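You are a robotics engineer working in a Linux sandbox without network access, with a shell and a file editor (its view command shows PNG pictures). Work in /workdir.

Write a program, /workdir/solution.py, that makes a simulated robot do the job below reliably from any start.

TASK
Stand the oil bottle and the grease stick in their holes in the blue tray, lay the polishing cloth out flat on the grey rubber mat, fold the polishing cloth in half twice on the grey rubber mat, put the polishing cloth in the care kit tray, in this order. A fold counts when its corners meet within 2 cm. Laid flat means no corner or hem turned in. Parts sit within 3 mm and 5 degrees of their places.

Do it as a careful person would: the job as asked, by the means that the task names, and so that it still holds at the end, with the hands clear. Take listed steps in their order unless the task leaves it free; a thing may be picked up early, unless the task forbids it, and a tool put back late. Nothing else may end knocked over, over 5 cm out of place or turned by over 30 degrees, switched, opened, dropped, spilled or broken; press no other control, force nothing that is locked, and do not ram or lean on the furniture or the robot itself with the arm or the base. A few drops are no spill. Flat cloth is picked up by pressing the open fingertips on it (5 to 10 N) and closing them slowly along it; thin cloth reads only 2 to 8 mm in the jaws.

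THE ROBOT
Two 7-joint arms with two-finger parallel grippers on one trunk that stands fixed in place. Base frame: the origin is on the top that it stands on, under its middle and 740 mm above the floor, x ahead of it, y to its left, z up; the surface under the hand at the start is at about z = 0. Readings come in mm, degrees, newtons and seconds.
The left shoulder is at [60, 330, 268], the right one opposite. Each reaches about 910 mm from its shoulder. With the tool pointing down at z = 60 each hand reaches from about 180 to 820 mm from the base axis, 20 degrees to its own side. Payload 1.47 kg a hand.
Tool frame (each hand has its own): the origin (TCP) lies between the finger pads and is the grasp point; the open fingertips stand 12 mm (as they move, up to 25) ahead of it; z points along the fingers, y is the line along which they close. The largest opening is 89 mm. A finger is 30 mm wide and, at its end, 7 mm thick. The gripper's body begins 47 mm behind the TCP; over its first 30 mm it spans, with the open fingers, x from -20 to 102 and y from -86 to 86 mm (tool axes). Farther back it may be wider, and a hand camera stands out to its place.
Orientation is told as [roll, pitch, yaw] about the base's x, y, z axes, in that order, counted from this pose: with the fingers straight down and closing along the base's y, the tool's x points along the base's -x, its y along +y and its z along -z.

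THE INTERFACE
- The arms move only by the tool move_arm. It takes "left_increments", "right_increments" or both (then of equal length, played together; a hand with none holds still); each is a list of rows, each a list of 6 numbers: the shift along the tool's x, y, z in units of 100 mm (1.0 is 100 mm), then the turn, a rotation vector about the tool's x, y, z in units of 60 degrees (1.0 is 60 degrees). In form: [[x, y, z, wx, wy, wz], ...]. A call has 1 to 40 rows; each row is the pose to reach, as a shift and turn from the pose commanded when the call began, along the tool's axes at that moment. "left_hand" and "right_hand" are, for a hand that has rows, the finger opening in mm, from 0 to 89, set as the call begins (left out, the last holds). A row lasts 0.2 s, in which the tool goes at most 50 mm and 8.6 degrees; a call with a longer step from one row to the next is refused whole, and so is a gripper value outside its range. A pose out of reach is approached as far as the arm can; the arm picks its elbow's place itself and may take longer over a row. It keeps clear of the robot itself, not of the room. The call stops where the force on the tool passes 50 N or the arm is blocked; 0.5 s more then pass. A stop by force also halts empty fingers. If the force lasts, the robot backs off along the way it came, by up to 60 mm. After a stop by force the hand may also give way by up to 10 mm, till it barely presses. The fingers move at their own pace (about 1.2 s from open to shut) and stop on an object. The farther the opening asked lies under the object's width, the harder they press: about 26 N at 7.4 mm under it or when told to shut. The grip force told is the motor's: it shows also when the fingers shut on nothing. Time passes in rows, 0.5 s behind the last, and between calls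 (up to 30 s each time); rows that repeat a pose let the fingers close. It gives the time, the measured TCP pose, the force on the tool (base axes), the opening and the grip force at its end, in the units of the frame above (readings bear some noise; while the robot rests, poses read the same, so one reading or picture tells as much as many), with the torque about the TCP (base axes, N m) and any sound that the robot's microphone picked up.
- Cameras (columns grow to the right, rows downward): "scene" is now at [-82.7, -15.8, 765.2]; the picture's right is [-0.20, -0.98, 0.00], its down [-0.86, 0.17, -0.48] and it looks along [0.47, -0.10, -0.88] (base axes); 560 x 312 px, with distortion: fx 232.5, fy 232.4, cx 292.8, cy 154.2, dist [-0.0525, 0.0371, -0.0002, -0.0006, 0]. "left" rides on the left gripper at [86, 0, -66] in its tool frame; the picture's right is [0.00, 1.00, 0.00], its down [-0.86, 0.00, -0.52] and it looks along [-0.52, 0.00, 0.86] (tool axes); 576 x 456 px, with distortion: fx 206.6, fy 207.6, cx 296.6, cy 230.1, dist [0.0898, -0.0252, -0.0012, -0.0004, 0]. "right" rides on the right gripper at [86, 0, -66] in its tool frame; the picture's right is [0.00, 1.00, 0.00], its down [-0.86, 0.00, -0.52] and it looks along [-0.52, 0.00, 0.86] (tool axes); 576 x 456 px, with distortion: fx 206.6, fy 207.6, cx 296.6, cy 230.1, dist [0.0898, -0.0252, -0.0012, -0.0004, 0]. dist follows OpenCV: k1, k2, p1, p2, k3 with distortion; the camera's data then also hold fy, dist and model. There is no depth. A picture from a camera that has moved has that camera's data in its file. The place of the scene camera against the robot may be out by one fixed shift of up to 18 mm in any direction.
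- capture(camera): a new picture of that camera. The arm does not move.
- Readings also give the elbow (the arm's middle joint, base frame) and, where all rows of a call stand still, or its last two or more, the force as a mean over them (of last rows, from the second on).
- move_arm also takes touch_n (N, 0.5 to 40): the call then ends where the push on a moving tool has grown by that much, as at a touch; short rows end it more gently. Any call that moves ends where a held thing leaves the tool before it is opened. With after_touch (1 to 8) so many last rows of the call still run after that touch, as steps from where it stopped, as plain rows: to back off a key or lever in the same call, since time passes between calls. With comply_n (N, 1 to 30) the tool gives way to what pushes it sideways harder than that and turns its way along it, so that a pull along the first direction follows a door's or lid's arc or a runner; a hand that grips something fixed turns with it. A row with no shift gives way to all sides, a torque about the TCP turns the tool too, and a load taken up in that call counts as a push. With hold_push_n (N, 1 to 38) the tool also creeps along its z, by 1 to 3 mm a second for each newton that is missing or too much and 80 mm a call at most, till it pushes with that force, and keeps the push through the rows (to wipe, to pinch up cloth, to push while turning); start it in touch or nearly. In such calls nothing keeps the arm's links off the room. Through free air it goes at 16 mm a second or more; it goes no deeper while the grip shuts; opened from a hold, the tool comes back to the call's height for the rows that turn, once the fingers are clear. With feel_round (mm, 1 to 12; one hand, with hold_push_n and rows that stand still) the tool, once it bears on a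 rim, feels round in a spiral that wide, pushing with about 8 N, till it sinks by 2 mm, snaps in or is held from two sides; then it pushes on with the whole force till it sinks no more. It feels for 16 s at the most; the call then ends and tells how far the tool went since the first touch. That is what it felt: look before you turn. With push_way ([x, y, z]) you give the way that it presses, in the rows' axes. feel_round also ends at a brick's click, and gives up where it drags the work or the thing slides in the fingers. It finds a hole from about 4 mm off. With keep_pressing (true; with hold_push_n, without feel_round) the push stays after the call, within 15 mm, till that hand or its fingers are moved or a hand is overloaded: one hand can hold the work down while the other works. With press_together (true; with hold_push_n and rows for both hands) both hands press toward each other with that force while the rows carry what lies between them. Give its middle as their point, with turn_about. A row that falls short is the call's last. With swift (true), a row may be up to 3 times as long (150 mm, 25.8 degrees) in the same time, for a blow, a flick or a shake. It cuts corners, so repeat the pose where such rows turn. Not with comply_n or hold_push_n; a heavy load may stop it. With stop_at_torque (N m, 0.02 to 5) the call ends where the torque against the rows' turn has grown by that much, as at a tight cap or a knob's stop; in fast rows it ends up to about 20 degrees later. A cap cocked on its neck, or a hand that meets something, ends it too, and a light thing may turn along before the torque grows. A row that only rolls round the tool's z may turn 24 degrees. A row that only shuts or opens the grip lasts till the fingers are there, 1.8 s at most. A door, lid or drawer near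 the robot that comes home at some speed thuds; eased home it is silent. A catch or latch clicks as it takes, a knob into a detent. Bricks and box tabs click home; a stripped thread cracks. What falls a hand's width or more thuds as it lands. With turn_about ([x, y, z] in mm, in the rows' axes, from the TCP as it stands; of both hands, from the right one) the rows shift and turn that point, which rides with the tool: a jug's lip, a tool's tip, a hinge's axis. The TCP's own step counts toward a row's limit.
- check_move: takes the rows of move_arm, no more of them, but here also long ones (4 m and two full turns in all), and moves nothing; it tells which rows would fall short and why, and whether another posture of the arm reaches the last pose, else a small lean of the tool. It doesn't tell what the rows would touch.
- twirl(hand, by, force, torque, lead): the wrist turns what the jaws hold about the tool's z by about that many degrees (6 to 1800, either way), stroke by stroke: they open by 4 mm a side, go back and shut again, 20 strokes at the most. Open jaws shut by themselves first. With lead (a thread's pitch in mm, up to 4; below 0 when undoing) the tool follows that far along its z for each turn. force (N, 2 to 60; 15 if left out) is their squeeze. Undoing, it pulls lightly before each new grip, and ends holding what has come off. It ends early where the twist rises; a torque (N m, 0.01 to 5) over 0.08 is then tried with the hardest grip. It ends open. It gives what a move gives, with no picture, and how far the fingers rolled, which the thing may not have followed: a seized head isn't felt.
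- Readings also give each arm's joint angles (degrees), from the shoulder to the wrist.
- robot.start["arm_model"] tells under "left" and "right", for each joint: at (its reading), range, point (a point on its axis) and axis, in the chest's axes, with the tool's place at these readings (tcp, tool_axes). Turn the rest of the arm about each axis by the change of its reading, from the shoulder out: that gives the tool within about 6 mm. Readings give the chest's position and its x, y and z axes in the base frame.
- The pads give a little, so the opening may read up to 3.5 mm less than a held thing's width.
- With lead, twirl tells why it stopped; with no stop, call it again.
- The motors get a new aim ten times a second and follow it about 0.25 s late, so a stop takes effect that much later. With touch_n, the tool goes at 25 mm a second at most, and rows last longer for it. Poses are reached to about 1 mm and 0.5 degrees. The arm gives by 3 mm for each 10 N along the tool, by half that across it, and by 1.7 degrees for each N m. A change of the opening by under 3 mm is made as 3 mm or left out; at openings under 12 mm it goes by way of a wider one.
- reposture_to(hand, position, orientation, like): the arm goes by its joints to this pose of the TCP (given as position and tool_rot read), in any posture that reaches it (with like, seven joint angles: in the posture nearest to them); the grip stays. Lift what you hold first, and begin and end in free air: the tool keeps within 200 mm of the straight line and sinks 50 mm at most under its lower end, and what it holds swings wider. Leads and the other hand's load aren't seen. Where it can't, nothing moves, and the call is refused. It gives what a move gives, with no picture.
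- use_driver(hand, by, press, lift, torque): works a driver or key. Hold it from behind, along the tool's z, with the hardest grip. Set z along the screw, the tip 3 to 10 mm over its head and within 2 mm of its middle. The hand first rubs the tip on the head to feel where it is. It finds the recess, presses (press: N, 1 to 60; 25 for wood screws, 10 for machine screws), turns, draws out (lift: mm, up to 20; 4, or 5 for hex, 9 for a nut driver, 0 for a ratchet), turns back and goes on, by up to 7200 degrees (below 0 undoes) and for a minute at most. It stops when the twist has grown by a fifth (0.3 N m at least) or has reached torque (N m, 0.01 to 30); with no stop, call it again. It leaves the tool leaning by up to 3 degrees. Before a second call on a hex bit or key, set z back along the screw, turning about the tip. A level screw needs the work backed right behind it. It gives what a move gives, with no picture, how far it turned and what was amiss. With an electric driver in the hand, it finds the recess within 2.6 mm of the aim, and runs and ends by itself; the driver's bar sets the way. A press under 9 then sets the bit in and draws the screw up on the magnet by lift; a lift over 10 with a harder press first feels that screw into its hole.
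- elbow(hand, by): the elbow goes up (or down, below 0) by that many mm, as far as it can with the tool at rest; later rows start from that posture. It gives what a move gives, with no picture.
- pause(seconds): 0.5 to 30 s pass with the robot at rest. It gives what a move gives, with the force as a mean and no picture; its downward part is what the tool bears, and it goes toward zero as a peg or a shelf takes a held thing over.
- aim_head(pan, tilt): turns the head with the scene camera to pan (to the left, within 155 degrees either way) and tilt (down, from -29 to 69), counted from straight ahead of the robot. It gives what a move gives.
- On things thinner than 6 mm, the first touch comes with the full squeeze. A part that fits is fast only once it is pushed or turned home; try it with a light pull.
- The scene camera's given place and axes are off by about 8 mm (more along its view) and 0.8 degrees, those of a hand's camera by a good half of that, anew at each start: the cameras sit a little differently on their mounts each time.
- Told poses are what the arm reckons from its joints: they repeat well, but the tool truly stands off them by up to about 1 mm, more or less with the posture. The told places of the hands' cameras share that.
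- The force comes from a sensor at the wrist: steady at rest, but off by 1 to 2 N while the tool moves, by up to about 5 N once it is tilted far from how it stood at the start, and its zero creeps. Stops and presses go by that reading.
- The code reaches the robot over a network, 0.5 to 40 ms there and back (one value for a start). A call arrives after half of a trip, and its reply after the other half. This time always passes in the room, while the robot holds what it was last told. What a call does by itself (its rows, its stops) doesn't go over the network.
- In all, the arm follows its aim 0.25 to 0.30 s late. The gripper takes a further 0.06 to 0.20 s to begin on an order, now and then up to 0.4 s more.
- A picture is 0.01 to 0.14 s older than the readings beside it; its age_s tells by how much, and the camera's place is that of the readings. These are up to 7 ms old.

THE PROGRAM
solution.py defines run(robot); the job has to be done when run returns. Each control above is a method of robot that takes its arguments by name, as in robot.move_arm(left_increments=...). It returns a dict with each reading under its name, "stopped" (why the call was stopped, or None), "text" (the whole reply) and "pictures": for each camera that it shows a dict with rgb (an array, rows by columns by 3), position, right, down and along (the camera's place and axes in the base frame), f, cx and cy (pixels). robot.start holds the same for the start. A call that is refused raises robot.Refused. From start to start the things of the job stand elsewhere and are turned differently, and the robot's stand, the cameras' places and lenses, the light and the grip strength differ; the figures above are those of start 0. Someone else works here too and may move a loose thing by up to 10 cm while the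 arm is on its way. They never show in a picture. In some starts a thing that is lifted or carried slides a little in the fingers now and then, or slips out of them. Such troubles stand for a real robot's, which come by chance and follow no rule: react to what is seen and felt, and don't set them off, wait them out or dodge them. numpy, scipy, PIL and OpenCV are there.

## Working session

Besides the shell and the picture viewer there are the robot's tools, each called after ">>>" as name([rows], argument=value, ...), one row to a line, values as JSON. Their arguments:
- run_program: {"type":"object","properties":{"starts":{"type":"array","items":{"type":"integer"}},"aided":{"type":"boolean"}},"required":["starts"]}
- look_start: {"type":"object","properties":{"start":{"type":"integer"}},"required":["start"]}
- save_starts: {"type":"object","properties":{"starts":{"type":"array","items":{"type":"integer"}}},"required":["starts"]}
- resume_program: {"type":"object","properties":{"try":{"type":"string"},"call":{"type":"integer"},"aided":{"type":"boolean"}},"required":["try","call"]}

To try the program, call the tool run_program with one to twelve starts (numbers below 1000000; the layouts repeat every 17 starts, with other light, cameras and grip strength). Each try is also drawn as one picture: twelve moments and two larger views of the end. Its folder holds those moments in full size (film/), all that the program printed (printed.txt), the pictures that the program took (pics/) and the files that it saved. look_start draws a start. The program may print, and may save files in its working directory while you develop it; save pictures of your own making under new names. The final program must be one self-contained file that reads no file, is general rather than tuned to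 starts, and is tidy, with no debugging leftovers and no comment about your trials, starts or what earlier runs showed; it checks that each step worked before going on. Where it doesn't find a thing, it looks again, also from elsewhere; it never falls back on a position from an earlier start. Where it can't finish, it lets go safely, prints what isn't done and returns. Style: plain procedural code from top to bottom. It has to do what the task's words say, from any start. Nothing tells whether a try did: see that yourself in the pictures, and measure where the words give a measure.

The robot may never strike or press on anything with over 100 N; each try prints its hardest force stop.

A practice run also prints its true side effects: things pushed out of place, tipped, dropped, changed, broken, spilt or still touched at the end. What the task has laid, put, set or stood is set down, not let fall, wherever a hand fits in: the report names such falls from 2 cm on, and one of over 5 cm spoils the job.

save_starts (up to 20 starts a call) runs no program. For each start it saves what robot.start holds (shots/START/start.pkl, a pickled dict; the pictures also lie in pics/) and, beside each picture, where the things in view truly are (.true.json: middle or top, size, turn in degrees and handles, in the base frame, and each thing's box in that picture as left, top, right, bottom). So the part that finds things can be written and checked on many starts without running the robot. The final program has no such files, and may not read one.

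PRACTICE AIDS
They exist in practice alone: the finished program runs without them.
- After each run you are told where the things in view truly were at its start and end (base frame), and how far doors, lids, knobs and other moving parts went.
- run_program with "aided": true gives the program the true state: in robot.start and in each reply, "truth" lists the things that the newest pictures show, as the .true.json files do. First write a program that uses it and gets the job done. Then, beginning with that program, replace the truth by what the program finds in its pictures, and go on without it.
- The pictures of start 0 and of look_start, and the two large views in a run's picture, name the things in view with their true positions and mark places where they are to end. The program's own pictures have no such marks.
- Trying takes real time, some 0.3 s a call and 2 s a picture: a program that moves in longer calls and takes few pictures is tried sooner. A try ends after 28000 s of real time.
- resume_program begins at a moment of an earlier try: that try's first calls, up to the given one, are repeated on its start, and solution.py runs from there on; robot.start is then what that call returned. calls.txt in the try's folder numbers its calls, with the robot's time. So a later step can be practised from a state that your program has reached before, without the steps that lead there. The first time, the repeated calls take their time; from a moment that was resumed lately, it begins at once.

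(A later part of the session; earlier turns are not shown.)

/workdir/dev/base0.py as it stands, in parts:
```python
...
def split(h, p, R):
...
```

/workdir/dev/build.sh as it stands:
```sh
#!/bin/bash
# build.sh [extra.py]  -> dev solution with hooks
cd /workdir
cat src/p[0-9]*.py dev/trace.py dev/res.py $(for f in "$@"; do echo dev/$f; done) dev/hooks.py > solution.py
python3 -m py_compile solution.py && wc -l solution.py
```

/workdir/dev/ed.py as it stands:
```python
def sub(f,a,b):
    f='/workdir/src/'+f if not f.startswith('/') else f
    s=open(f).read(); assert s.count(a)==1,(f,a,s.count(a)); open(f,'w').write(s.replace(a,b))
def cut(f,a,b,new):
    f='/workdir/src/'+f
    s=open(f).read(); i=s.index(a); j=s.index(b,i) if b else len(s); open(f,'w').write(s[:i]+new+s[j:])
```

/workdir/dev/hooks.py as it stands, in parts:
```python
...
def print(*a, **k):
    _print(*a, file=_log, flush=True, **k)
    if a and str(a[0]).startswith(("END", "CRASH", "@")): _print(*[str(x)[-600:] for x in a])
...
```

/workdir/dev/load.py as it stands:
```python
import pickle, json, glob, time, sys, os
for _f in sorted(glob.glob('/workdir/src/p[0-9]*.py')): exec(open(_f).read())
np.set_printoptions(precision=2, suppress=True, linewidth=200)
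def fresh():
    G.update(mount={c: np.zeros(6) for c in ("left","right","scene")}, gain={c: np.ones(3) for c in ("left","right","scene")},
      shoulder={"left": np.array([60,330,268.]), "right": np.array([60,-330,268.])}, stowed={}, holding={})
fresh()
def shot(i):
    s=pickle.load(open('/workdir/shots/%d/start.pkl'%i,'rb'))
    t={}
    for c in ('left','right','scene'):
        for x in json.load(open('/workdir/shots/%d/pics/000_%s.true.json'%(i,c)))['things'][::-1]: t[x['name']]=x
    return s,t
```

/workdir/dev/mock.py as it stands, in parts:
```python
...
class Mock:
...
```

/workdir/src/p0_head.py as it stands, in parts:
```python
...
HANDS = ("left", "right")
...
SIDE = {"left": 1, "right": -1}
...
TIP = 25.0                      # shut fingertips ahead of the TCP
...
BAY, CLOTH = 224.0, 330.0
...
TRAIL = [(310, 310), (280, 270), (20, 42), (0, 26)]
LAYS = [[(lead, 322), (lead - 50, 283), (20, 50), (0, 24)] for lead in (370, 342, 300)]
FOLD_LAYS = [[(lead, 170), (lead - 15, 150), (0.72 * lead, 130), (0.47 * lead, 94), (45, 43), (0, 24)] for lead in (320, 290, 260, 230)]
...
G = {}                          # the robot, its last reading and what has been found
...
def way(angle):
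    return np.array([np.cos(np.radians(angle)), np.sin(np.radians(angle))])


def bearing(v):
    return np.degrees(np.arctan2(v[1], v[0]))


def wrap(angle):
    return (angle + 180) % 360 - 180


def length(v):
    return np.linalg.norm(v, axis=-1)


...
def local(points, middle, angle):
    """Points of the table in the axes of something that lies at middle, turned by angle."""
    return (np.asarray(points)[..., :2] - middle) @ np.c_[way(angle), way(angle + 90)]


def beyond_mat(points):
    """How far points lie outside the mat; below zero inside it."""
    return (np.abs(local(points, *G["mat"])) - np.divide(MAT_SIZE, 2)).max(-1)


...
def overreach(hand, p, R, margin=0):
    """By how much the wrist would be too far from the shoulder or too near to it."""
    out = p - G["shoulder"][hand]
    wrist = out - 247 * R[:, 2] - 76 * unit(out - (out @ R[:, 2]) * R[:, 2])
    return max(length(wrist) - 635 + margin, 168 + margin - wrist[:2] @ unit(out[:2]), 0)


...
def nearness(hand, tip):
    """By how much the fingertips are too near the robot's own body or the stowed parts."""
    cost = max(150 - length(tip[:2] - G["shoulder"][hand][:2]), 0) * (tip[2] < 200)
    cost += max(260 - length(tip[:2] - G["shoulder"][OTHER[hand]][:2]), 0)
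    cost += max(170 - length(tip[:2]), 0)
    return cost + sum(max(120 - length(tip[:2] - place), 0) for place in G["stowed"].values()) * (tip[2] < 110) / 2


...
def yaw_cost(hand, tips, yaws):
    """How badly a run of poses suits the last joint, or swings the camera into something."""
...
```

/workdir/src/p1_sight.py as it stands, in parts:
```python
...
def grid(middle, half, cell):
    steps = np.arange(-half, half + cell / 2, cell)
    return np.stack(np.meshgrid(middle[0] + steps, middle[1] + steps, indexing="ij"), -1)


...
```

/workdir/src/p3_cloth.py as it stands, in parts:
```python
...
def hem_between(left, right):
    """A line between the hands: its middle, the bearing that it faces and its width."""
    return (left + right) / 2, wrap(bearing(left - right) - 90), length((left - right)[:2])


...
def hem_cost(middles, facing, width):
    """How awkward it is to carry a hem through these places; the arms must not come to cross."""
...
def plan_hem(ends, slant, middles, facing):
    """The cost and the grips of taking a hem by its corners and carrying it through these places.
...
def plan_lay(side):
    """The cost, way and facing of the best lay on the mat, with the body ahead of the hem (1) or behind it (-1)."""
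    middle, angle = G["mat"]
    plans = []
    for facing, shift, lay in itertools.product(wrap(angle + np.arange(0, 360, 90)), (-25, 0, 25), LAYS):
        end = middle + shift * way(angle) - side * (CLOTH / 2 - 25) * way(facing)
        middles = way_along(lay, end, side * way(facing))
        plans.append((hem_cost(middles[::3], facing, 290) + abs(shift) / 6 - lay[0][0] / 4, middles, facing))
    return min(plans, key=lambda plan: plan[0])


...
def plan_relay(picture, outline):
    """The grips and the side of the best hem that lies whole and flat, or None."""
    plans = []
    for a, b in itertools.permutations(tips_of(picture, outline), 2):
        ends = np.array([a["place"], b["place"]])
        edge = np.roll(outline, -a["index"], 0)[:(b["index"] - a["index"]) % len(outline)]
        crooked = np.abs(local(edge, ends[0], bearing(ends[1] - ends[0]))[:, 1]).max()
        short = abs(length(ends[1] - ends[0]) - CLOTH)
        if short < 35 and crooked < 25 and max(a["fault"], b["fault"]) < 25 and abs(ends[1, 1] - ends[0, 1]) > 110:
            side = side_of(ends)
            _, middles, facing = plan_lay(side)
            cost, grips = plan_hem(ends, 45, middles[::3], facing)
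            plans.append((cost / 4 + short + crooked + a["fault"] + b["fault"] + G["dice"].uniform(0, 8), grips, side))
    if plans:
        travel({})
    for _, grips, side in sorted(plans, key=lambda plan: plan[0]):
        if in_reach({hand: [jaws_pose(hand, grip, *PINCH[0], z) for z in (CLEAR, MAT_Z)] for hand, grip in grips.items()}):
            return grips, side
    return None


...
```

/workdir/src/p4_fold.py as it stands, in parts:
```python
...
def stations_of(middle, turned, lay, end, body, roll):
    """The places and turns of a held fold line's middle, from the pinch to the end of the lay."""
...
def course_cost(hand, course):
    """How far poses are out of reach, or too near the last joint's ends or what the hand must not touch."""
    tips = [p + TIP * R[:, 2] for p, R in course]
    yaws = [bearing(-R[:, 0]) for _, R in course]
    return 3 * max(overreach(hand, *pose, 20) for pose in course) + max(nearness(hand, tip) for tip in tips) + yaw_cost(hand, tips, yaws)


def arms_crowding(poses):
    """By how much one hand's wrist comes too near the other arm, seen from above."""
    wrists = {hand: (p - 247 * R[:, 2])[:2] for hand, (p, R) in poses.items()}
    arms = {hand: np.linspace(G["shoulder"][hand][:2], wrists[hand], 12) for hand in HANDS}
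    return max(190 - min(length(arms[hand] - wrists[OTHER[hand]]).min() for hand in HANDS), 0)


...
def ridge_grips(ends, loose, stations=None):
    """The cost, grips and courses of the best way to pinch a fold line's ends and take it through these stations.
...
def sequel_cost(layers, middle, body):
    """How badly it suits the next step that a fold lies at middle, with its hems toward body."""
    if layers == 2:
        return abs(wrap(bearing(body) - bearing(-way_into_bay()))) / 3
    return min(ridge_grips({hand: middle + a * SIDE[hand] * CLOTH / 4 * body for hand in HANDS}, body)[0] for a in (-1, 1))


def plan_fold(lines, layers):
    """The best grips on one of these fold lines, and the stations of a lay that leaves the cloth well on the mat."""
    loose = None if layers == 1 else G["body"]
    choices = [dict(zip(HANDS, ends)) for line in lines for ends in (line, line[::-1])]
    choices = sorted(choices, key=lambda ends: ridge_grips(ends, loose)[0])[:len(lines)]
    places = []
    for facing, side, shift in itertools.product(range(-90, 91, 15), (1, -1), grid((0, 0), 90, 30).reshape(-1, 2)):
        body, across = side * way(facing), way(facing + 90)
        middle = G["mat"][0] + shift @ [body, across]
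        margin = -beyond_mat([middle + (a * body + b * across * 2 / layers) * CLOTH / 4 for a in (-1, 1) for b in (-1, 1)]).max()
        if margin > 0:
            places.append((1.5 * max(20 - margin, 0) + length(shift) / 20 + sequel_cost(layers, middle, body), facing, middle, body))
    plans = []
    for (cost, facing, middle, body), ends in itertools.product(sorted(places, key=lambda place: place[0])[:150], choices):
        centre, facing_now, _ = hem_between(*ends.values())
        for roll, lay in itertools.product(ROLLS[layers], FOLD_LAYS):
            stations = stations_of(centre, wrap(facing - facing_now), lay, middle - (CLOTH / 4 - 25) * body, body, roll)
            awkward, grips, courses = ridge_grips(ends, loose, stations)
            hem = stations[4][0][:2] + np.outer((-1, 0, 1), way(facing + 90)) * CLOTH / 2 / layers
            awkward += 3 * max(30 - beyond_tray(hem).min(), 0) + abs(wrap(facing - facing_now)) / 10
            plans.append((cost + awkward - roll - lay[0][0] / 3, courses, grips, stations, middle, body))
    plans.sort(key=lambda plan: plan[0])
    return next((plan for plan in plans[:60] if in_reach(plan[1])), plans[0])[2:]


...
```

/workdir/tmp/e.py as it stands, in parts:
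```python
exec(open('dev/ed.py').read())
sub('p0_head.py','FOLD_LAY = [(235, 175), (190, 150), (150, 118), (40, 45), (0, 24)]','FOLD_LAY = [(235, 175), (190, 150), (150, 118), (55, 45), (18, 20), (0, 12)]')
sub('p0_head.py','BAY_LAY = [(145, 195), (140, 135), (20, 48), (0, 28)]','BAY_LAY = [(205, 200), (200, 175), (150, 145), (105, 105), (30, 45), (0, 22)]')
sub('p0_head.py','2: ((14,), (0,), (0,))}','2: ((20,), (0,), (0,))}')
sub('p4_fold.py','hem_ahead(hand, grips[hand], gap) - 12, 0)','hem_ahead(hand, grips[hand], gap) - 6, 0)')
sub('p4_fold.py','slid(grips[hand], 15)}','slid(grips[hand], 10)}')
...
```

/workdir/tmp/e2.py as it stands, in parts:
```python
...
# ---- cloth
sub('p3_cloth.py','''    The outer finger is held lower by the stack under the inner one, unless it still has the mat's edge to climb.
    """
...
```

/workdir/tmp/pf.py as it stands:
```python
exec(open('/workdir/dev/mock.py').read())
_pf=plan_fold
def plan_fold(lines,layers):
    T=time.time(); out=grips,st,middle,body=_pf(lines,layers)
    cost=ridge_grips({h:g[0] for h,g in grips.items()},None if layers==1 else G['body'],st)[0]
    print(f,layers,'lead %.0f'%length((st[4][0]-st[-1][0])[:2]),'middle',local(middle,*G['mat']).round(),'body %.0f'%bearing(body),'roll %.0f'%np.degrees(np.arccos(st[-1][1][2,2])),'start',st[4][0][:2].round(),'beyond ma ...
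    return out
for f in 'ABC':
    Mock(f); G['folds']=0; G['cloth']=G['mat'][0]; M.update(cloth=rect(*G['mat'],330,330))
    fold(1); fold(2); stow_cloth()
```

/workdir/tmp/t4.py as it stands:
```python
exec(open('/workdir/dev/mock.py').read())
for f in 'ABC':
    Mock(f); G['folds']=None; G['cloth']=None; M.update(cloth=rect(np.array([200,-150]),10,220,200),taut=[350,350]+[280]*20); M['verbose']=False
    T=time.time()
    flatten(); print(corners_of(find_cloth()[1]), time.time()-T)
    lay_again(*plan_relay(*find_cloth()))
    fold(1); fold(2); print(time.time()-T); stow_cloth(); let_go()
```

```bash
cd /workdir; python3 - <<'E'
exec(open('dev/ed.py').read())
sub('p4_fold.py','''    return min(ridge_grips({hand: middle + a * SIDE[hand] * CLOTH / 4 * body for hand in HANDS}, body)[0] for a in (-1, 1))
''','''    lines = [{hand: middle + a * SIDE[hand] * CLOTH / 4 * body for hand in HANDS} for a in (-1, 1)]
    return min(ridge_grips(ends, body)[0] + (hem_between(*ends.values())[1] / 12) ** 2 for ends in lines)
''')
s=open('tmp/pf.py').read()
open('tmp/pf2.py','w').write(s.replace("_pf=plan_fold","import inspect\nexec(open('/workdir/src/p4_fold.py').read().split('def plan_fold')[1].split('def hover_over')[0].join(['def plan_fold','']).replace('    return next','    for q in plans[:7]: print(\"    %.0f\"%q[0],\"lead %.0f\"%length((q[3][4][0]-q[3][-1][0])[:2]),local(q[4],*G[\"mat\"]).round(),\"body %.0f\"%bearing(q[5]),\"roll %.0f\"%np.degrees(np.arccos(q[3][-1][1][2,2])),[round(course_cost(h,q[1][h])) for h in HANDS])\\n    return next'))\n_pf=plan_fold"))
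E
python3 tmp/pf2.py
```

```text
    -24 lead 320 [ -8. -29.] body 120 roll 0 [2, 1]
    -21 lead 290 [0. 0.] body 120 roll 0 [2, 1]
    -14 lead 260 [ -8. -29.] body 120 roll 0 [2, 1]
    -10 lead 230 [0. 0.] body 120 roll 0 [2, 1]
    -7 lead 230 [ -8. -29.] body 120 roll 0 [2, 1]
    -4 lead 260 [ 8. 29.] body 120 roll 0 [2, 1]
    -1 lead 290 [0. 0.] body -120 roll 0 [1, 2]
A 1 lead 320 middle [ -8. -29.] body 120 roll 0 start [375. 205.] beyond mat 25 cost 33 8.5s [(0, 0), (0, 180)]
    -80 lead 320 [0. 0.] body -180 roll 28 [4, 4]
    -79 lead 320 [-21. -21.] body -180 roll 28 [4, 4]
    -79 lead 320 [21. 21.] body -180 roll 28 [4, 4]
    -79 lead 320 [-21.  21.] body -180 roll 28 [4, 4]
    -77 lead 320 [ 21. -21.] body -180 roll 28 [4, 6]
    -73 lead 320 [0. 0.] body -180 roll 20 [4, 4]
    -71 lead 320 [ 21. -21.] body -180 roll 20 [4, 4]
A 2 lead 320 middle [0. 0.] body -180 roll 28 start [228.   4.] beyond mat -10 cost 36 3.7s [(20, 0), (8, 0)]
    -13 lead 260 [ -8. -29.] body 120 roll 0 [2, 1]
    -10 lead 230 [0. 0.] body 120 roll 0 [2, 1]
    -6 lead 230 [ -8. -29.] body 120 roll 0 [2, 1]
    -4 lead 290 [-16. -58.] body 120 roll 0 [2, 1]
    0 lead 290 [ -8. -29.] body 120 roll 0 [2, 1]
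    0 lead 290 [  8. -29.] body 150 roll 0 [2, 1]
    1 lead 260 [0. 0.] body -120 roll 0 [1, 2]
B 1 lead 260 middle [ -8. -29.] body 120 roll 0 start [335. 153.] beyond mat -33 cost 21 8.8s [(0, 0), (0, 180)]
    -79 lead 320 [ 21. -21.] body -180 roll 28 [4, 4]
    -70 lead 290 [0. 0.] body -180 roll 28 [4, 4]
    -69 lead 290 [ 21. -21.] body -180 roll 28 [4, 4]
    -69 lead 290 [-21. -21.] body -180 roll 28 [4, 4]
    -61 lead 290 [ 21. -21.] body -180 roll 20 [4, 4]
    -61 lead 290 [-21. -21.] body -180 roll 20 [4, 4]
    -60 lead 260 [0. 0.] body -180 roll 28 [4, 4]
B 2 lead 320 middle [ 21. -21.] body -180 roll 28 start [188.   4.] beyond mat -31 cost 37 4.0s [(20, 0), (8, 0)]
    122 lead 290 [-30. -90.] body 0 roll 0 [65, 4]
    126 lead 320 [-30. -90.] body 0 roll 0 [65, 4]
    132 lead 260 [-30. -90.] body 0 roll 0 [65, 4]
    140 lead 320 [-30. -60.] body 0 roll 0 [87, 4]
    142 lead 230 [-30. -90.] body 0 roll 0 [65, 4]
    150 lead 290 [-30. -60.] body 0 roll 0 [87, 4]
    160 lead 260 [-30. -60.] body 0 roll 0 [87, 4]
C 1 lead 290 middle [-30. -90.] body 0 roll 0 start [618. 170.] beyond mat 122 cost 83 9.9s [(14, 0), (0, 0)]
    181 lead 320 [-73. -42.] body -105 roll 12 [153, 106]
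    189 lead 290 [-73. -42.] body -105 roll 12 [153, 106]
    199 lead 260 [-73. -42.] body -105 roll 12 [153, 106]
    209 lead 230 [-73. -42.] body -105 roll 12 [153, 106]
    219 lead 320 [-73. -42.] body -105 roll 20 [167, 141]
    222 lead 260 [-90. -60.] body -90 roll 12 [139, 106]
    224 lead 230 [-90. -60.] body -90 roll 12 [139, 106]
C 2 lead 320 middle [-73. -42.] body -105 roll 12 start [ 269. -127.] beyond mat 108 cost 289 3.9s [(8, 0), (20, 0)]
travel_together r [501. 171. 137.] [   0.  -20. -180.] J7 49 OVER 30
hover_over r [461. 170.  69.] [  -0.  -20. -180.] J7 51 OVER 28
lay_down r [ 341. -141.  197.] [ 13. -20. 161.] J7 53 OVER 11
lay_down l [295. 203.  48.] [-12.  -8. -13.] J7 -165 OVER 20
release l [295. 203.  48.] [-12.  -8. -13.] J7 -165 OVER 20
lay_down l [291. 214.  96.] [-12.  -8. -13.] J7 -167 OVER 28
lay_down r [443. 173.  94.] [ 13. -20. 161.] J7 72 OVER 9
travel_together r [443. 173. 150.] [ 13. -20. 161.] J7 72 OVER 18
travel_together r [ 404. -491.  300.] [ 0.  0. 83.] J7 72 OVER 18
travel_together l [291. 214. 150.] [-12.  -8. -13.] J7 -167 OVER 28
travel_together l [280. 133. 345.] [-0.  0. -6.] J7 -144 OVER 28
```

```bash
cd /workdir; cat > tmp/pf3.py <<'E'
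exec(open('/workdir/dev/mock.py').read())
Mock('C'); out=[]
for ends in ({'left':np.array([295,345.]),'right':np.array([295,15.])},{'left':np.array([460,180.]),'right':np.array([130,180.])}):
  for facing,side,shift in itertools.product(range(-90,91,15),(1,-1),grid((0,0),120,20).reshape(-1,2)):
    body,across=side*way(facing),way(facing+90); middle=G['mat'][0]+shift@[body,across]
    margin=-beyond_mat([middle+(a*body+b*across*2)*CLOTH/4 for a in (-1,1) for b in (-1,1)]).max()
    if margin<0: continue
    centre,fn,_=hem_between(*ends.values())
    st=stations_of(centre,wrap(facing-fn),FOLD_LAYS[1],middle-57*body,body,0)
    aw,grips,courses=ridge_grips(ends,None,st)
    det=[(round(max(overreach(h,*p,20) for p in courses[h])),round(max(nearness(h,p+TIP*R[:,2]) for p,R in courses[h])),round(yaw_cost(h,[p+TIP*R[:,2] for p,R in courses[h]],[bearing(-R[:,0]) for p,R in courses[h]]))) for h in HANDS]
    crowd=max(arms_crowding(dict(zip(courses,p))) for p in zip(*courses.values()))
    sq=sequel_cost(1,middle,body)
    out.append((aw+sq+1.5*max(20-margin,0),round(fn),facing,side,middle.round(),round(margin),round(aw),round(sq),det,round(crowd),[g[2:] for g in grips.values()]))
out.sort(key=lambda o:o[0]); seen=set()
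for o in out:
    if o[1:4] not in seen and len(seen)<16: seen.add(o[1:4]); print(round(o[0]),*o[1:])
E
python3 tmp/pf3.py
```

```text
213 0 0 1 [375. 160.] 0 94 89 [(29, 0, 3), (0, 0, 4)] 0 [(0, 0), (0, 0)]
303 -90 -90 1 [295. 120.] 20 244 59 [(0, 0, 1), (5, 88, 2)] 105 [(0, 0), (-14, 180)]
318 0 90 -1 [295. 100.] 20 283 35 [(39, 46, 2), (0, 0, 4)] 82 [(-14, 180), (0, 0)]
320 0 -15 1 [353. 184.] 5 108 189 [(29, 0, 2), (0, 0, 1)] 0 [(0, 0), (0, 180)]
333 -90 0 1 [375. 160.] 0 214 89 [(0, 0, 3), (0, 88, 2)] 90 [(-14, 0), (0, 180)]
340 0 75 -1 [294. 118.] 0 274 37 [(49, 63, 2), (0, 0, 4)] 24 [(-14, 180), (0, 0)]
367 0 15 1 [339. 191.] 15 223 137 [(55, 0, 13), (4, 0, 4)] 0 [(-14, 0), (14, 0)]
376 0 45 -1 [295. 172.] 2 301 48 [(67, 54, 10), (0, 0, 4)] 0 [(-14, 180), (0, 0)]
378 -90 -75 1 [296. 118.] 0 228 120 [(0, 0, 2), (0, 88, 2)] 105 [(0, 0), (-14, 180)]
384 0 -90 1 [295. 100.] 20 349 35 [(29, 0, 2), (22, 67, 2)] 92 [(0, 0), (-14, 180)]
385 0 -75 1 [296. 118.] 0 234 120 [(29, 0, 2), (0, 49, 2)] 62 [(0, 0), (-14, 180)]
402 -90 -15 1 [353. 184.] 5 190 189 [(0, 0, 2), (0, 88, 2)] 80 [(0, 0), (0, 180)]
454 0 -45 1 [295. 172.] 2 128 299 [(29, 0, 2), (0, 19, 1)] 0 [(0, 0), (0, 180)]
460 0 30 -1 [305. 183.] 4 377 58 [(96, 50, 2), (0, 0, 4)] 0 [(-14, 180), (0, 0)]
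465 0 -30 1 [312. 190.] 11 108 343 [(29, 0, 2), (0, 0, 1)] 0 [(0, 0), (0, 180)]
477 -90 -60 1 [295. 200.] 1 173 276 [(0, 0, 2), (0, 88, 4)] 80 [(0, 0), (0, 0)]
```

```bash
cd /workdir; python3 - <<'E'
exec(open('dev/ed.py').read())
sub('p4_fold.py','[0])[:len(lines)]','[0])[:2]')
E
python3 tmp/pf2.py 2>&1 | grep -v "^   " ; python3 tmp/pf2.py 2>&1 | tail -12
```

```text
A 1 lead 320 middle [ -8. -29.] body 120 roll 0 start [375. 205.] beyond mat 25 cost 33 8.7s [(0, 0), (0, 180)]
A 2 lead 320 middle [0. 0.] body -180 roll 28 start [228.   4.] beyond mat -10 cost 36 7.4s [(20, 0), (8, 0)]
B 1 lead 260 middle [ -8. -29.] body 120 roll 0 start [335. 153.] beyond mat -33 cost 21 8.9s [(0, 0), (0, 180)]
B 2 lead 320 middle [ 21. -21.] body -180 roll 28 start [188.   4.] beyond mat -31 cost 37 7.0s [(20, 0), (8, 0)]
C 1 lead 290 middle [-30. -90.] body 0 roll 0 start [618. 170.] beyond mat 122 cost 83 9.3s [(14, 0), (0, 0)]
C 2 lead 320 middle [-79. -52.] body -75 roll 20 start [ 415. -133.] beyond mat 113 cost 142 7.2s [(20, 0), (8, 0)]
    142 lead 230 [-30. -90.] body 0 roll 0 [65, 4]
    150 lead 290 [-30. -60.] body 0 roll 0 [87, 4]
    160 lead 260 [-30. -60.] body 0 roll 0 [87, 4]
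C 1 lead 290 middle [-30. -90.] body 0 roll 0 start [618. 170.] beyond mat 122 cost 83 9.5s [(14, 0), (0, 0)]
    26 lead 320 [-79. -52.] body -75 roll 20 [2, 4]
    31 lead 320 [-79. -52.] body -75 roll 12 [2, 4]
    36 lead 290 [-79. -52.] body -75 roll 20 [2, 4]
    41 lead 290 [-79. -52.] body -75 roll 12 [2, 4]
    44 lead 320 [-50. -45.] body -75 roll 12 [2, 19]
    46 lead 260 [-79. -52.] body -75 roll 20 [2, 4]
    47 lead 320 [-90. -30.] body -90 roll 12 [2, 7]
C 2 lead 320 middle [-79. -52.] body -75 roll 20 start [ 415. -133.] beyond mat 113 cost 142 7.1s [(20, 0), (8, 0)]
```

```bash
cd /workdir; python3 - <<'E'
exec(open('dev/ed.py').read())
sub('p0_head.py','LAYS = [[(lead, 322), (lead - 50, 283), (20, 50), (0, 24)] for lead in (370, 342, 300)]',
 'LAYS = [[(lead, 322), (lead - 8, 304), (lead / 2 + 80, 284), (20, 50), (0, 24)] for lead in (370, 342, 310)]')
sub('p3_cloth.py','hem_cost(middles[::3], facing, 290) + abs(shift) / 6','hem_cost(middles[::4], facing, 290) + abs(shift) / 3')
sub('p3_cloth.py','plan_hem(ends, 45, middles[::3], facing)','plan_hem(ends, 45, middles[::4], facing)')
E
cat > tmp/pl.py <<'E'
exec(open('/workdir/dev/mock.py').read())
for f in 'ABC':
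    Mock(f)
    for side in (1,-1):
        c,m,fa=plan_lay(side); print(f,side,'cost %.0f'%c,'facing',fa,'lead %.0f'%length((m[0]-m[-1])[:2]),m[0],m[-1])
E
python3 tmp/pl.py; timeout 500 python3 tmp/t4.py 2>&1 | grep -v "^ \?\[" | tail -20; dev/build.sh x4.py
```

```text
A 1 cost -48 facing -45 lead 370 [ 653.63 -158.63  325.  ] [392.01 102.99  27.  ]
A -1 cost -76 facing 45 lead 370 [ 328.37 -158.63  325.  ] [589.99 102.99  27.  ]
B 1 cost -60 facing -45 lead 370 [ 583.63 -158.63  325.  ] [322.01 102.99  27.  ]
B -1 cost -82 facing -45 lead 370 [258.37 166.63 325.  ] [519.99 -94.99  27.  ]
C 1 cost 77 facing 0 lead 370 [525. 225. 325.] [155. 225.  27.]
C -1 cost -10 facing 0 lead 310 [125. 225. 325.] [435. 225.  27.]
19.96335482597351
18.89798069000244
19.907217502593994
1951 solution.py
```

>>> run_program(starts=[17,18,19,20,22,24,27,28,30,31,32,33], aided=true)

```text
start 17: the program ran to its end; ended at 738 s after 452 calls; force stops 0; side effects: none; picture: runs/086_start17/film.png
truly, at the start (base frame, mm): rail oil bottle middle [362.0, -334.0, 47.0], turned -113.0 degrees; grease stick middle [228.0, -424.0, 32.0], turned -62.0 degrees; polishing cloth middle [166.0, -133.0, 21.0], its own corners [[68.0, -195.0, 1.0], [131.0, -88.0, 1.0], [266.0, -163.0, 1.0], [211.0, -272.0, 1.0]], 29% lying open; grey rubber mat top [491.0, 4.0, 3.0], turned 45.0 degrees; care kit tray top [767.0, 223.0, 4.0], turned 45.0 degrees; care kit tray middle [746.0, 244.0, 15.0], turned 45.0 degrees
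truly, at the end (base frame, mm): rail oil bottle middle [619.0, 276.0, 53.0], turned 105.0 degrees; grease stick middle [715.0, 372.0, 38.0], turned 55.0 degrees; polishing cloth middle [754.0, 208.0, 7.0], its own corners [[646.0, 214.0, 5.0], [647.0, 211.0, 10.0], [637.0, 196.0, 14.0], [639.0, 196.0, 5.0]], 27% lying open; grey rubber mat top [491.0, 4.0, 3.0], turned 45.0 degrees; care kit tray top [770.0, 223.0, 4.0], turned 45.0 degrees; spare bearing bin middle [445.0, 644.0, 35.0], turned 47.0 degrees; ball bearing middle [469.0, 623.0, 11.0], turned 52.0 degrees; ball bearing middle [423.0, 665.0, 11.0], turned 46.0 degrees; ball bearing middle [506.0, 668.0, 11.0], turned 43.0 degrees; ball bearing middle [462.0, 705.0, 11.0], turned 42.0 degrees
END C [[646,214,5],[647,211,10],[637,196,14],[639,196,5]] top 27 open 0.27 r [619 276  53] t0 g [715 372  38] t0 real 1631

start 18: the program ran to its end; ended at 601 s after 392 calls; force stops 0; side effects: none; picture: runs/086_start18/film.png
truly, at the start (base frame, mm): rail oil bottle middle [341.0, -310.0, 47.0], turned 86.0 degrees; grease stick middle [238.0, -353.0, 32.0], turned 35.0 degrees; polishing cloth middle [94.0, -140.0, 21.0], its own corners [[26.0, -224.0, 1.0], [30.0, -101.0, 3.0], [213.0, -136.0, 1.0], [172.0, -257.0, 1.0]], 29% lying open; grey rubber mat top [421.0, 4.0, 3.0], turned 45.0 degrees; care kit tray top [696.0, 223.0, 4.0], turned 45.0 degrees
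truly, at the end (base frame, mm): rail oil bottle middle [542.0, 278.0, 53.0], turned 166.0 degrees; grease stick middle [638.0, 374.0, 38.0], turned 142.0 degrees; polishing cloth middle [683.0, 220.0, 8.0], its own corners [[578.0, 239.0, 22.0], [568.0, 225.0, 13.0], [567.0, 225.0, 8.0], [575.0, 223.0, 6.0]], 27% lying open; grey rubber mat top [421.0, 4.0, 3.0], turned 45.0 degrees; care kit tray top [693.0, 224.0, 4.0], turned 45.0 degrees; ball bearing middle [357.0, 582.0, 11.0], turned 51.0 degrees; ball bearing middle [398.0, 623.0, 11.0], turned 52.0 degrees; spare bearing bin middle [375.0, 644.0, 35.0], turned 47.0 degrees; ball bearing middle [314.0, 620.0, 11.0], turned 52.0 degrees; ball bearing middle [435.0, 668.0, 11.0], turned 43.0 degrees; ball bearing middle [353.0, 665.0, 11.0], turned 46.0 degrees; ball bearing middle [392.0, 705.0, 11.0], turned 42.0 degrees; care kit tray middle [672.0, 245.0, 15.0], turned 45.0 degrees
END C [[578,239,22],[568,225,13],[567,225,8],[575,223,6]] top 22 open 0.27 r [542 278  53] t0 g [638 374  38] t0 real 1509

start 19: the program ran to its end; ended at 540 s after 357 calls; force stops 0; side effects: none; picture: runs/086_start19/film.png
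truly, at the start (base frame, mm): rail oil bottle middle [335.0, -291.0, 47.0], turned 10.0 degrees; grease stick middle [269.0, -391.0, 32.0], turned 32.0 degrees; polishing cloth middle [149.0, -114.0, 21.0], its own corners [[71.0, -188.0, 1.0], [102.0, -72.0, 1.0], [257.0, -110.0, 4.0], [263.0, -213.0, 1.0]], 30% lying open; grey rubber mat top [421.0, 4.0, 3.0], turned 45.0 degrees; care kit tray top [696.0, 223.0, 4.0], turned 45.0 degrees
truly, at the end (base frame, mm): rail oil bottle middle [545.0, 278.0, 53.0], turned 79.0 degrees; grease stick middle [641.0, 374.0, 38.0], turned 136.0 degrees; polishing cloth middle [684.0, 216.0, 8.0], its own corners [[580.0, 221.0, 5.0], [576.0, 216.0, 11.0], [564.0, 230.0, 7.0], [570.0, 227.0, 5.0]], 27% lying open; grey rubber mat top [421.0, 4.0, 3.0], turned 45.0 degrees; care kit tray top [696.0, 223.0, 4.0], turned 45.0 degrees; ball bearing middle [357.0, 582.0, 11.0], turned 51.0 degrees; ball bearing middle [398.0, 623.0, 11.0], turned 52.0 degrees; spare bearing bin middle [375.0, 644.0, 35.0], turned 47.0 degrees; ball bearing middle [314.0, 620.0, 11.0], turned 52.0 degrees; ball bearing middle [435.0, 668.0, 11.0], turned 43.0 degrees; ball bearing middle [353.0, 665.0, 11.0], turned 46.0 degrees; ball bearing middle [392.0, 705.0, 11.0], turned 42.0 degrees; care kit tray middle [675.0, 244.0, 15.0], turned 45.0 degrees
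END C [[580,221,5],[576,216,11],[564,230,7],[570,227,5]] top 27 open 0.27 r [545 278  53] t0 g [641 374  38] t0 real 1346

start 20: the program ran to its end; ended at 776 s after 431 calls; force stops 0; side effects: none; picture: runs/086_start20/film.png
truly, at the start (base frame, mm): rail oil bottle middle [364.0, -288.0, 47.0], turned 104.0 degrees; grease stick middle [426.0, -323.0, 32.0], turned -8.0 degrees; polishing cloth middle [202.0, -149.0, 17.0], its own corners [[175.0, -255.0, 1.0], [129.0, -136.0, 1.0], [291.0, -80.0, 1.0], [338.0, -200.0, 1.0]], 34% lying open; grey rubber mat top [295.0, 200.0, 3.0], turned 90.0 degrees; care kit tray top [335.0, 550.0, 4.0], turned 90.0 degrees; care kit tray middle [305.0, 550.0, 15.0], turned 90.0 degrees
truly, at the end (base frame, mm): rail oil bottle middle [192.0, 483.0, 53.0], turned -124.0 degrees; grease stick middle [191.0, 619.0, 38.0], turned 141.0 degrees; polishing cloth middle [314.0, 230.0, 6.0], its own corners [[157.0, 391.0, 4.0], [455.0, 378.0, 4.0], [483.0, 65.0, 6.0], [188.0, 76.0, 4.0]], 90% lying open; grey rubber mat top [295.0, 200.0, 3.0], turned 90.0 degrees; care kit tray top [336.0, 551.0, 4.0], turned 90.0 degrees; care kit tray middle [306.0, 551.0, 15.0], turned 90.0 degrees; red tape gun middle [281.0, -764.0, 29.0], turned -170.0 degrees
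@ out of time
END C [[157,391,4],[455,378,4],[483,65,6],[188,76,4]] top 24 open 0.90 r [192 483  53] t0 g [191 619  38] t0 real 1882

start 22: the program ran to its end; ended at 627 s after 416 calls; force stops 0; side effects: none; picture: runs/086_start22/film.png
truly, at the start (base frame, mm): rail oil bottle middle [328.0, -231.0, 47.0], turned 63.0 degrees; grease stick middle [249.0, -431.0, 32.0], turned 11.0 degrees; polishing cloth middle [151.0, -128.0, 20.0], its own corners [[69.0, -194.0, 1.0], [106.0, -78.0, 1.0], [282.0, -141.0, 6.0], [219.0, -255.0, 1.0]], 30% lying open; grey rubber mat top [421.0, 4.0, 3.0], turned 45.0 degrees; care kit tray top [696.0, 223.0, 4.0], turned 45.0 degrees; care kit tray middle [675.0, 244.0, 15.0], turned 45.0 degrees
truly, at the end (base frame, mm): rail oil bottle middle [543.0, 278.0, 53.0], turned 121.0 degrees; grease stick middle [640.0, 374.0, 38.0], turned 121.0 degrees; polishing cloth middle [686.0, 215.0, 8.0], its own corners [[567.0, 218.0, 12.0], [572.0, 215.0, 5.0], [578.0, 224.0, 6.0], [578.0, 209.0, 9.0]], 26% lying open; grey rubber mat top [421.0, 4.0, 3.0], turned 45.0 degrees; care kit tray top [695.0, 224.0, 4.0], turned 45.0 degrees; ball bearing middle [398.0, 623.0, 11.0], turned 52.0 degrees; spare bearing bin middle [375.0, 644.0, 35.0], turned 47.0 degrees; ball bearing middle [435.0, 668.0, 11.0], turned 43.0 degrees; ball bearing middle [353.0, 665.0, 11.0], turned 46.0 degrees; ball bearing middle [392.0, 705.0, 11.0], turned 42.0 degrees; care kit tray middle [674.0, 245.0, 15.0], turned 45.0 degrees
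END C [[567,218,12],[572,215,5],[578,224,6],[578,209,9]] top 29 open 0.26 r [543 278  53] t0 g [640 374  38] t0 real 1558

start 24: the program ran to its end; ended at 826 s after 532 calls; force stops 0; side effects: none; picture: runs/086_start24/film.png
truly, at the start (base frame, mm): rail oil bottle middle [389.0, -267.0, 47.0], turned 133.0 degrees; grease stick middle [273.0, -380.0, 32.0], turned -116.0 degrees; polishing cloth middle [200.0, -181.0, 23.0], its own corners [[94.0, -222.0, 1.0], [164.0, -114.0, 1.0], [308.0, -204.0, 1.0], [315.0, -289.0, 1.0]], 29% lying open; grey rubber mat top [491.0, 4.0, 3.0], turned 45.0 degrees; care kit tray top [767.0, 223.0, 4.0], turned 45.0 degrees; care kit tray middle [746.0, 244.0, 15.0], turned 45.0 degrees
truly, at the end (base frame, mm): rail oil bottle middle [617.0, 278.0, 53.0], turned -158.0 degrees; grease stick middle [712.0, 375.0, 38.0], turned -14.0 degrees; polishing cloth middle [765.0, 219.0, 8.0], its own corners [[648.0, 215.0, 9.0], [650.0, 217.0, 7.0], [656.0, 214.0, 5.0], [666.0, 205.0, 12.0]], 26% lying open; grey rubber mat top [491.0, 4.0, 3.0], turned 45.0 degrees; care kit tray top [767.0, 224.0, 4.0], turned 45.0 degrees; spare bearing bin middle [445.0, 644.0, 35.0], turned 47.0 degrees; ball bearing middle [469.0, 623.0, 11.0], turned 52.0 degrees; ball bearing middle [423.0, 665.0, 11.0], turned 46.0 degrees; ball bearing middle [506.0, 668.0, 11.0], turned 43.0 degrees; ball bearing middle [462.0, 705.0, 11.0], turned 42.0 degrees
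END C [[648,215,9],[650,217,7],[656,214,5],[666,205,12]] top 23 open 0.26 r [617 278  53] t0 g [712 375  38] t0 real 2230

start 27: the program ran to its end; ended at 969 s after 557 calls; force stops 0; side effects: none; picture: runs/086_start27/film.png
truly, at the start (base frame, mm): rail oil bottle middle [284.0, -412.0, 47.0], turned 117.0 degrees; grease stick middle [319.0, -365.0, 32.0], turned -125.0 degrees; polishing cloth middle [210.0, -163.0, 17.0], its own corners [[133.0, -238.0, 1.0], [137.0, -117.0, 1.0], [326.0, -133.0, 3.0], [357.0, -206.0, 1.0]], 31% lying open; grey rubber mat top [491.0, 4.0, 3.0], turned 45.0 degrees; care kit tray top [767.0, 223.0, 4.0], turned 45.0 degrees
truly, at the end (base frame, mm): rail oil bottle middle [616.0, 278.0, 53.0], turned -148.0 degrees; grease stick middle [710.0, 375.0, 38.0], turned -35.0 degrees; polishing cloth middle [754.0, 212.0, 9.0], its own corners [[763.0, 108.0, 5.0], [763.0, 100.0, 9.0], [766.0, 96.0, 11.0], [755.0, 103.0, 20.0]], 26% lying open; grey rubber mat top [491.0, 4.0, 3.0], turned 45.0 degrees; care kit tray top [766.0, 224.0, 4.0], turned 45.0 degrees; spare bearing bin middle [445.0, 644.0, 35.0], turned 47.0 degrees; ball bearing middle [469.0, 623.0, 11.0], turned 52.0 degrees; ball bearing middle [423.0, 665.0, 11.0], turned 46.0 degrees; ball bearing middle [506.0, 668.0, 11.0], turned 43.0 degrees; ball bearing middle [462.0, 705.0, 11.0], turned 42.0 degrees
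END C [[763,108,5],[763,100,9],[766,96,11],[755,103,20]] top 29 open 0.26 r [616 278  53] t0 g [710 375  38] t0 real 2548

start 28: the program ran to its end; ended at 958 s after 549 calls; force stops 0; side effects: none; picture: runs/086_start28/film.png
truly, at the start (base frame, mm): rail oil bottle middle [264.0, -402.0, 47.0], turned -178.0 degrees; grease stick middle [375.0, -309.0, 32.0], turned 38.0 degrees; polishing cloth middle [234.0, -154.0, 18.0], its own corners [[162.0, -225.0, 1.0], [171.0, -105.0, 2.0], [330.0, -138.0, 4.0], [355.0, -232.0, 1.0]], 28% lying open; grey rubber mat top [491.0, 4.0, 3.0], turned 45.0 degrees; care kit tray top [767.0, 223.0, 4.0], turned 45.0 degrees
truly, at the end (base frame, mm): rail oil bottle middle [615.0, 278.0, 53.0], turned -84.0 degrees; grease stick middle [711.0, 375.0, 38.0], turned 119.0 degrees; polishing cloth middle [385.0, 25.0, 17.0], its own corners [[409.0, -142.0, 24.0], [396.0, 8.0, 20.0], [333.0, 148.0, 5.0], [385.0, 110.0, 55.0]], 23% lying open; grey rubber mat top [491.0, 4.0, 3.0], turned 45.0 degrees; care kit tray top [766.0, 224.0, 4.0], turned 45.0 degrees
@ out of time
END C [[409,-142,24],[396,8,20],[333,148,5],[385,110,55]] top 55 open 0.23 r [615 278  53] t0 g [711 375  38] t0 real 2465

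start 30: the program ran to its end; ended at 1031 s after 686 calls; force stops 0; side effects: none; picture: runs/086_start30/film.png
truly, at the start (base frame, mm): rail oil bottle middle [376.0, -329.0, 47.0], turned 148.0 degrees; grease stick middle [264.0, -471.0, 32.0], turned 135.0 degrees; polishing cloth middle [205.0, -166.0, 21.0], its own corners [[119.0, -239.0, 1.0], [159.0, -120.0, 1.0], [309.0, -176.0, 1.0], [302.0, -289.0, 1.0]], 30% lying open; grey rubber mat top [491.0, 4.0, 3.0], turned 45.0 degrees; care kit tray top [767.0, 223.0, 4.0], turned 45.0 degrees
truly, at the end (base frame, mm): rail oil bottle middle [615.0, 278.0, 53.0], turned -136.0 degrees; grease stick middle [711.0, 375.0, 38.0], turned -103.0 degrees; polishing cloth middle [765.0, 223.0, 9.0], its own corners [[646.0, 217.0, 9.0], [675.0, 226.0, 28.0], [657.0, 222.0, 5.0], [652.0, 214.0, 9.0]], 26% lying open; grey rubber mat top [491.0, 4.0, 3.0], turned 45.0 degrees; care kit tray top [766.0, 224.0, 4.0], turned 45.0 degrees; spare bearing bin middle [445.0, 644.0, 35.0], turned 47.0 degrees; ball bearing middle [469.0, 623.0, 11.0], turned 52.0 degrees; ball bearing middle [423.0, 665.0, 11.0], turned 46.0 degrees; ball bearing middle [506.0, 668.0, 11.0], turned 43.0 degrees; ball bearing middle [462.0, 705.0, 11.0], turned 42.0 degrees
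END C [[646,217,9],[675,226,28],[657,222,5],[652,214,9]] top 32 open 0.26 r [615 278  53] t0 g [711 375  38] t0 real 2421

start 31: the program ran to its end; ended at 582 s after 362 calls; force stops 0; side effects: none; picture: runs/086_start31/film.png
truly, at the start (base frame, mm): rail oil bottle middle [269.0, -351.0, 47.0], turned 167.0 degrees; grease stick middle [310.0, -402.0, 32.0], turned 137.0 degrees; polishing cloth middle [186.0, -168.0, 18.0], its own corners [[102.0, -232.0, 1.0], [133.0, -116.0, 1.0], [310.0, -154.0, 8.0], [319.0, -259.0, 10.0]], 30% lying open; grey rubber mat top [491.0, 4.0, 3.0], turned 45.0 degrees; care kit tray top [767.0, 223.0, 4.0], turned 45.0 degrees
truly, at the end (base frame, mm): rail oil bottle middle [618.0, 278.0, 53.0], turned -107.0 degrees; grease stick middle [713.0, 375.0, 38.0], turned -117.0 degrees; polishing cloth middle [754.0, 202.0, 8.0], its own corners [[634.0, 198.0, 21.0], [640.0, 193.0, 16.0], [650.0, 208.0, 10.0], [656.0, 195.0, 16.0]], 28% lying open; grey rubber mat top [491.0, 4.0, 3.0], turned 45.0 degrees; care kit tray top [768.0, 224.0, 4.0], turned 45.0 degrees; spare bearing bin middle [445.0, 644.0, 35.0], turned 47.0 degrees; ball bearing middle [469.0, 623.0, 11.0], turned 52.0 degrees; ball bearing middle [423.0, 665.0, 11.0], turned 46.0 degrees; ball bearing middle [506.0, 668.0, 11.0], turned 43.0 degrees; ball bearing middle [462.0, 705.0, 11.0], turned 42.0 degrees
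END C [[634,198,21],[640,193,16],[650,208,10],[656,195,16]] top 27 open 0.28 r [618 278  53] t0 g [713 375  38] t0 real 1427

start 32: the program ran to its end; ended at 527 s after 347 calls; force stops 0; side effects: none; picture: runs/086_start32/film.png
truly, at the start (base frame, mm): rail oil bottle middle [336.0, -303.0, 47.0], turned 12.0 degrees; grease stick middle [272.0, -375.0, 32.0], turned 173.0 degrees; polishing cloth middle [125.0, -162.0, 17.0], its own corners [[20.0, -184.0, 1.0], [87.0, -81.0, 1.0], [232.0, -181.0, 1.0], [237.0, -277.0, 2.0]], 30% lying open; grey rubber mat top [421.0, 4.0, 3.0], turned 45.0 degrees; care kit tray top [696.0, 223.0, 4.0], turned 45.0 degrees
truly, at the end (base frame, mm): rail oil bottle middle [545.0, 279.0, 53.0], turned 88.0 degrees; grease stick middle [641.0, 376.0, 38.0], turned -82.0 degrees; polishing cloth middle [687.0, 223.0, 8.0], its own corners [[569.0, 226.0, 9.0], [578.0, 217.0, 11.0], [579.0, 221.0, 5.0], [574.0, 224.0, 6.0]], 26% lying open; grey rubber mat top [421.0, 4.0, 3.0], turned 45.0 degrees; care kit tray top [695.0, 225.0, 4.0], turned 45.0 degrees; ball bearing middle [357.0, 582.0, 11.0], turned 51.0 degrees; ball bearing middle [398.0, 623.0, 11.0], turned 52.0 degrees; spare bearing bin middle [375.0, 644.0, 35.0], turned 47.0 degrees; ball bearing middle [314.0, 620.0, 11.0], turned 52.0 degrees; ball bearing middle [435.0, 668.0, 11.0], turned 43.0 degrees; ball bearing middle [353.0, 665.0, 11.0], turned 46.0 degrees; ball bearing middle [392.0, 705.0, 11.0], turned 42.0 degrees; care kit tray middle [674.0, 246.0, 15.0], turned 45.0 degrees
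END C [[569,226,9],[578,217,11],[579,221,5],[574,224,6]] top 23 open 0.26 r [545 279  53] t0 g [641 376  38] t0 real 1452

start 33: the program ran to its end; ended at 588 s after 390 calls; force stops 0; side effects: none; picture: runs/086_start33/film.png
truly, at the start (base frame, mm): rail oil bottle middle [310.0, -296.0, 47.0], turned -97.0 degrees; grease stick middle [271.0, -350.0, 32.0], turned 58.0 degrees; polishing cloth middle [114.0, -156.0, 19.0], its own corners [[46.0, -236.0, 1.0], [29.0, -123.0, 3.0], [211.0, -136.0, 1.0], [266.0, -220.0, 1.0]], 29% lying open; grey rubber mat top [421.0, 4.0, 3.0], turned 45.0 degrees; care kit tray top [696.0, 223.0, 4.0], turned 45.0 degrees
truly, at the end (base frame, mm): rail oil bottle middle [546.0, 276.0, 53.0], turned -23.0 degrees; grease stick middle [642.0, 374.0, 38.0], turned 155.0 degrees; polishing cloth middle [686.0, 224.0, 8.0], its own corners [[570.0, 226.0, 6.0], [570.0, 217.0, 8.0], [580.0, 252.0, 10.0], [578.0, 232.0, 5.0]], 28% lying open; grey rubber mat top [421.0, 4.0, 3.0], turned 45.0 degrees; care kit tray top [697.0, 223.0, 4.0], turned 45.0 degrees; ball bearing middle [357.0, 582.0, 11.0], turned 51.0 degrees; ball bearing middle [398.0, 623.0, 11.0], turned 52.0 degrees; spare bearing bin middle [375.0, 644.0, 35.0], turned 47.0 degrees; ball bearing middle [435.0, 668.0, 11.0], turned 43.0 degrees; ball bearing middle [353.0, 665.0, 11.0], turned 46.0 degrees; ball bearing middle [392.0, 705.0, 11.0], turned 42.0 degrees; care kit tray middle [675.0, 244.0, 15.0], turned 45.0 degrees
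END C [[570,226,6],[570,217,8],[580,252,10],[578,232,5]] top 26 open 0.28 r [546 276  53] t0 g [642 374  38] t0 real 1539
```

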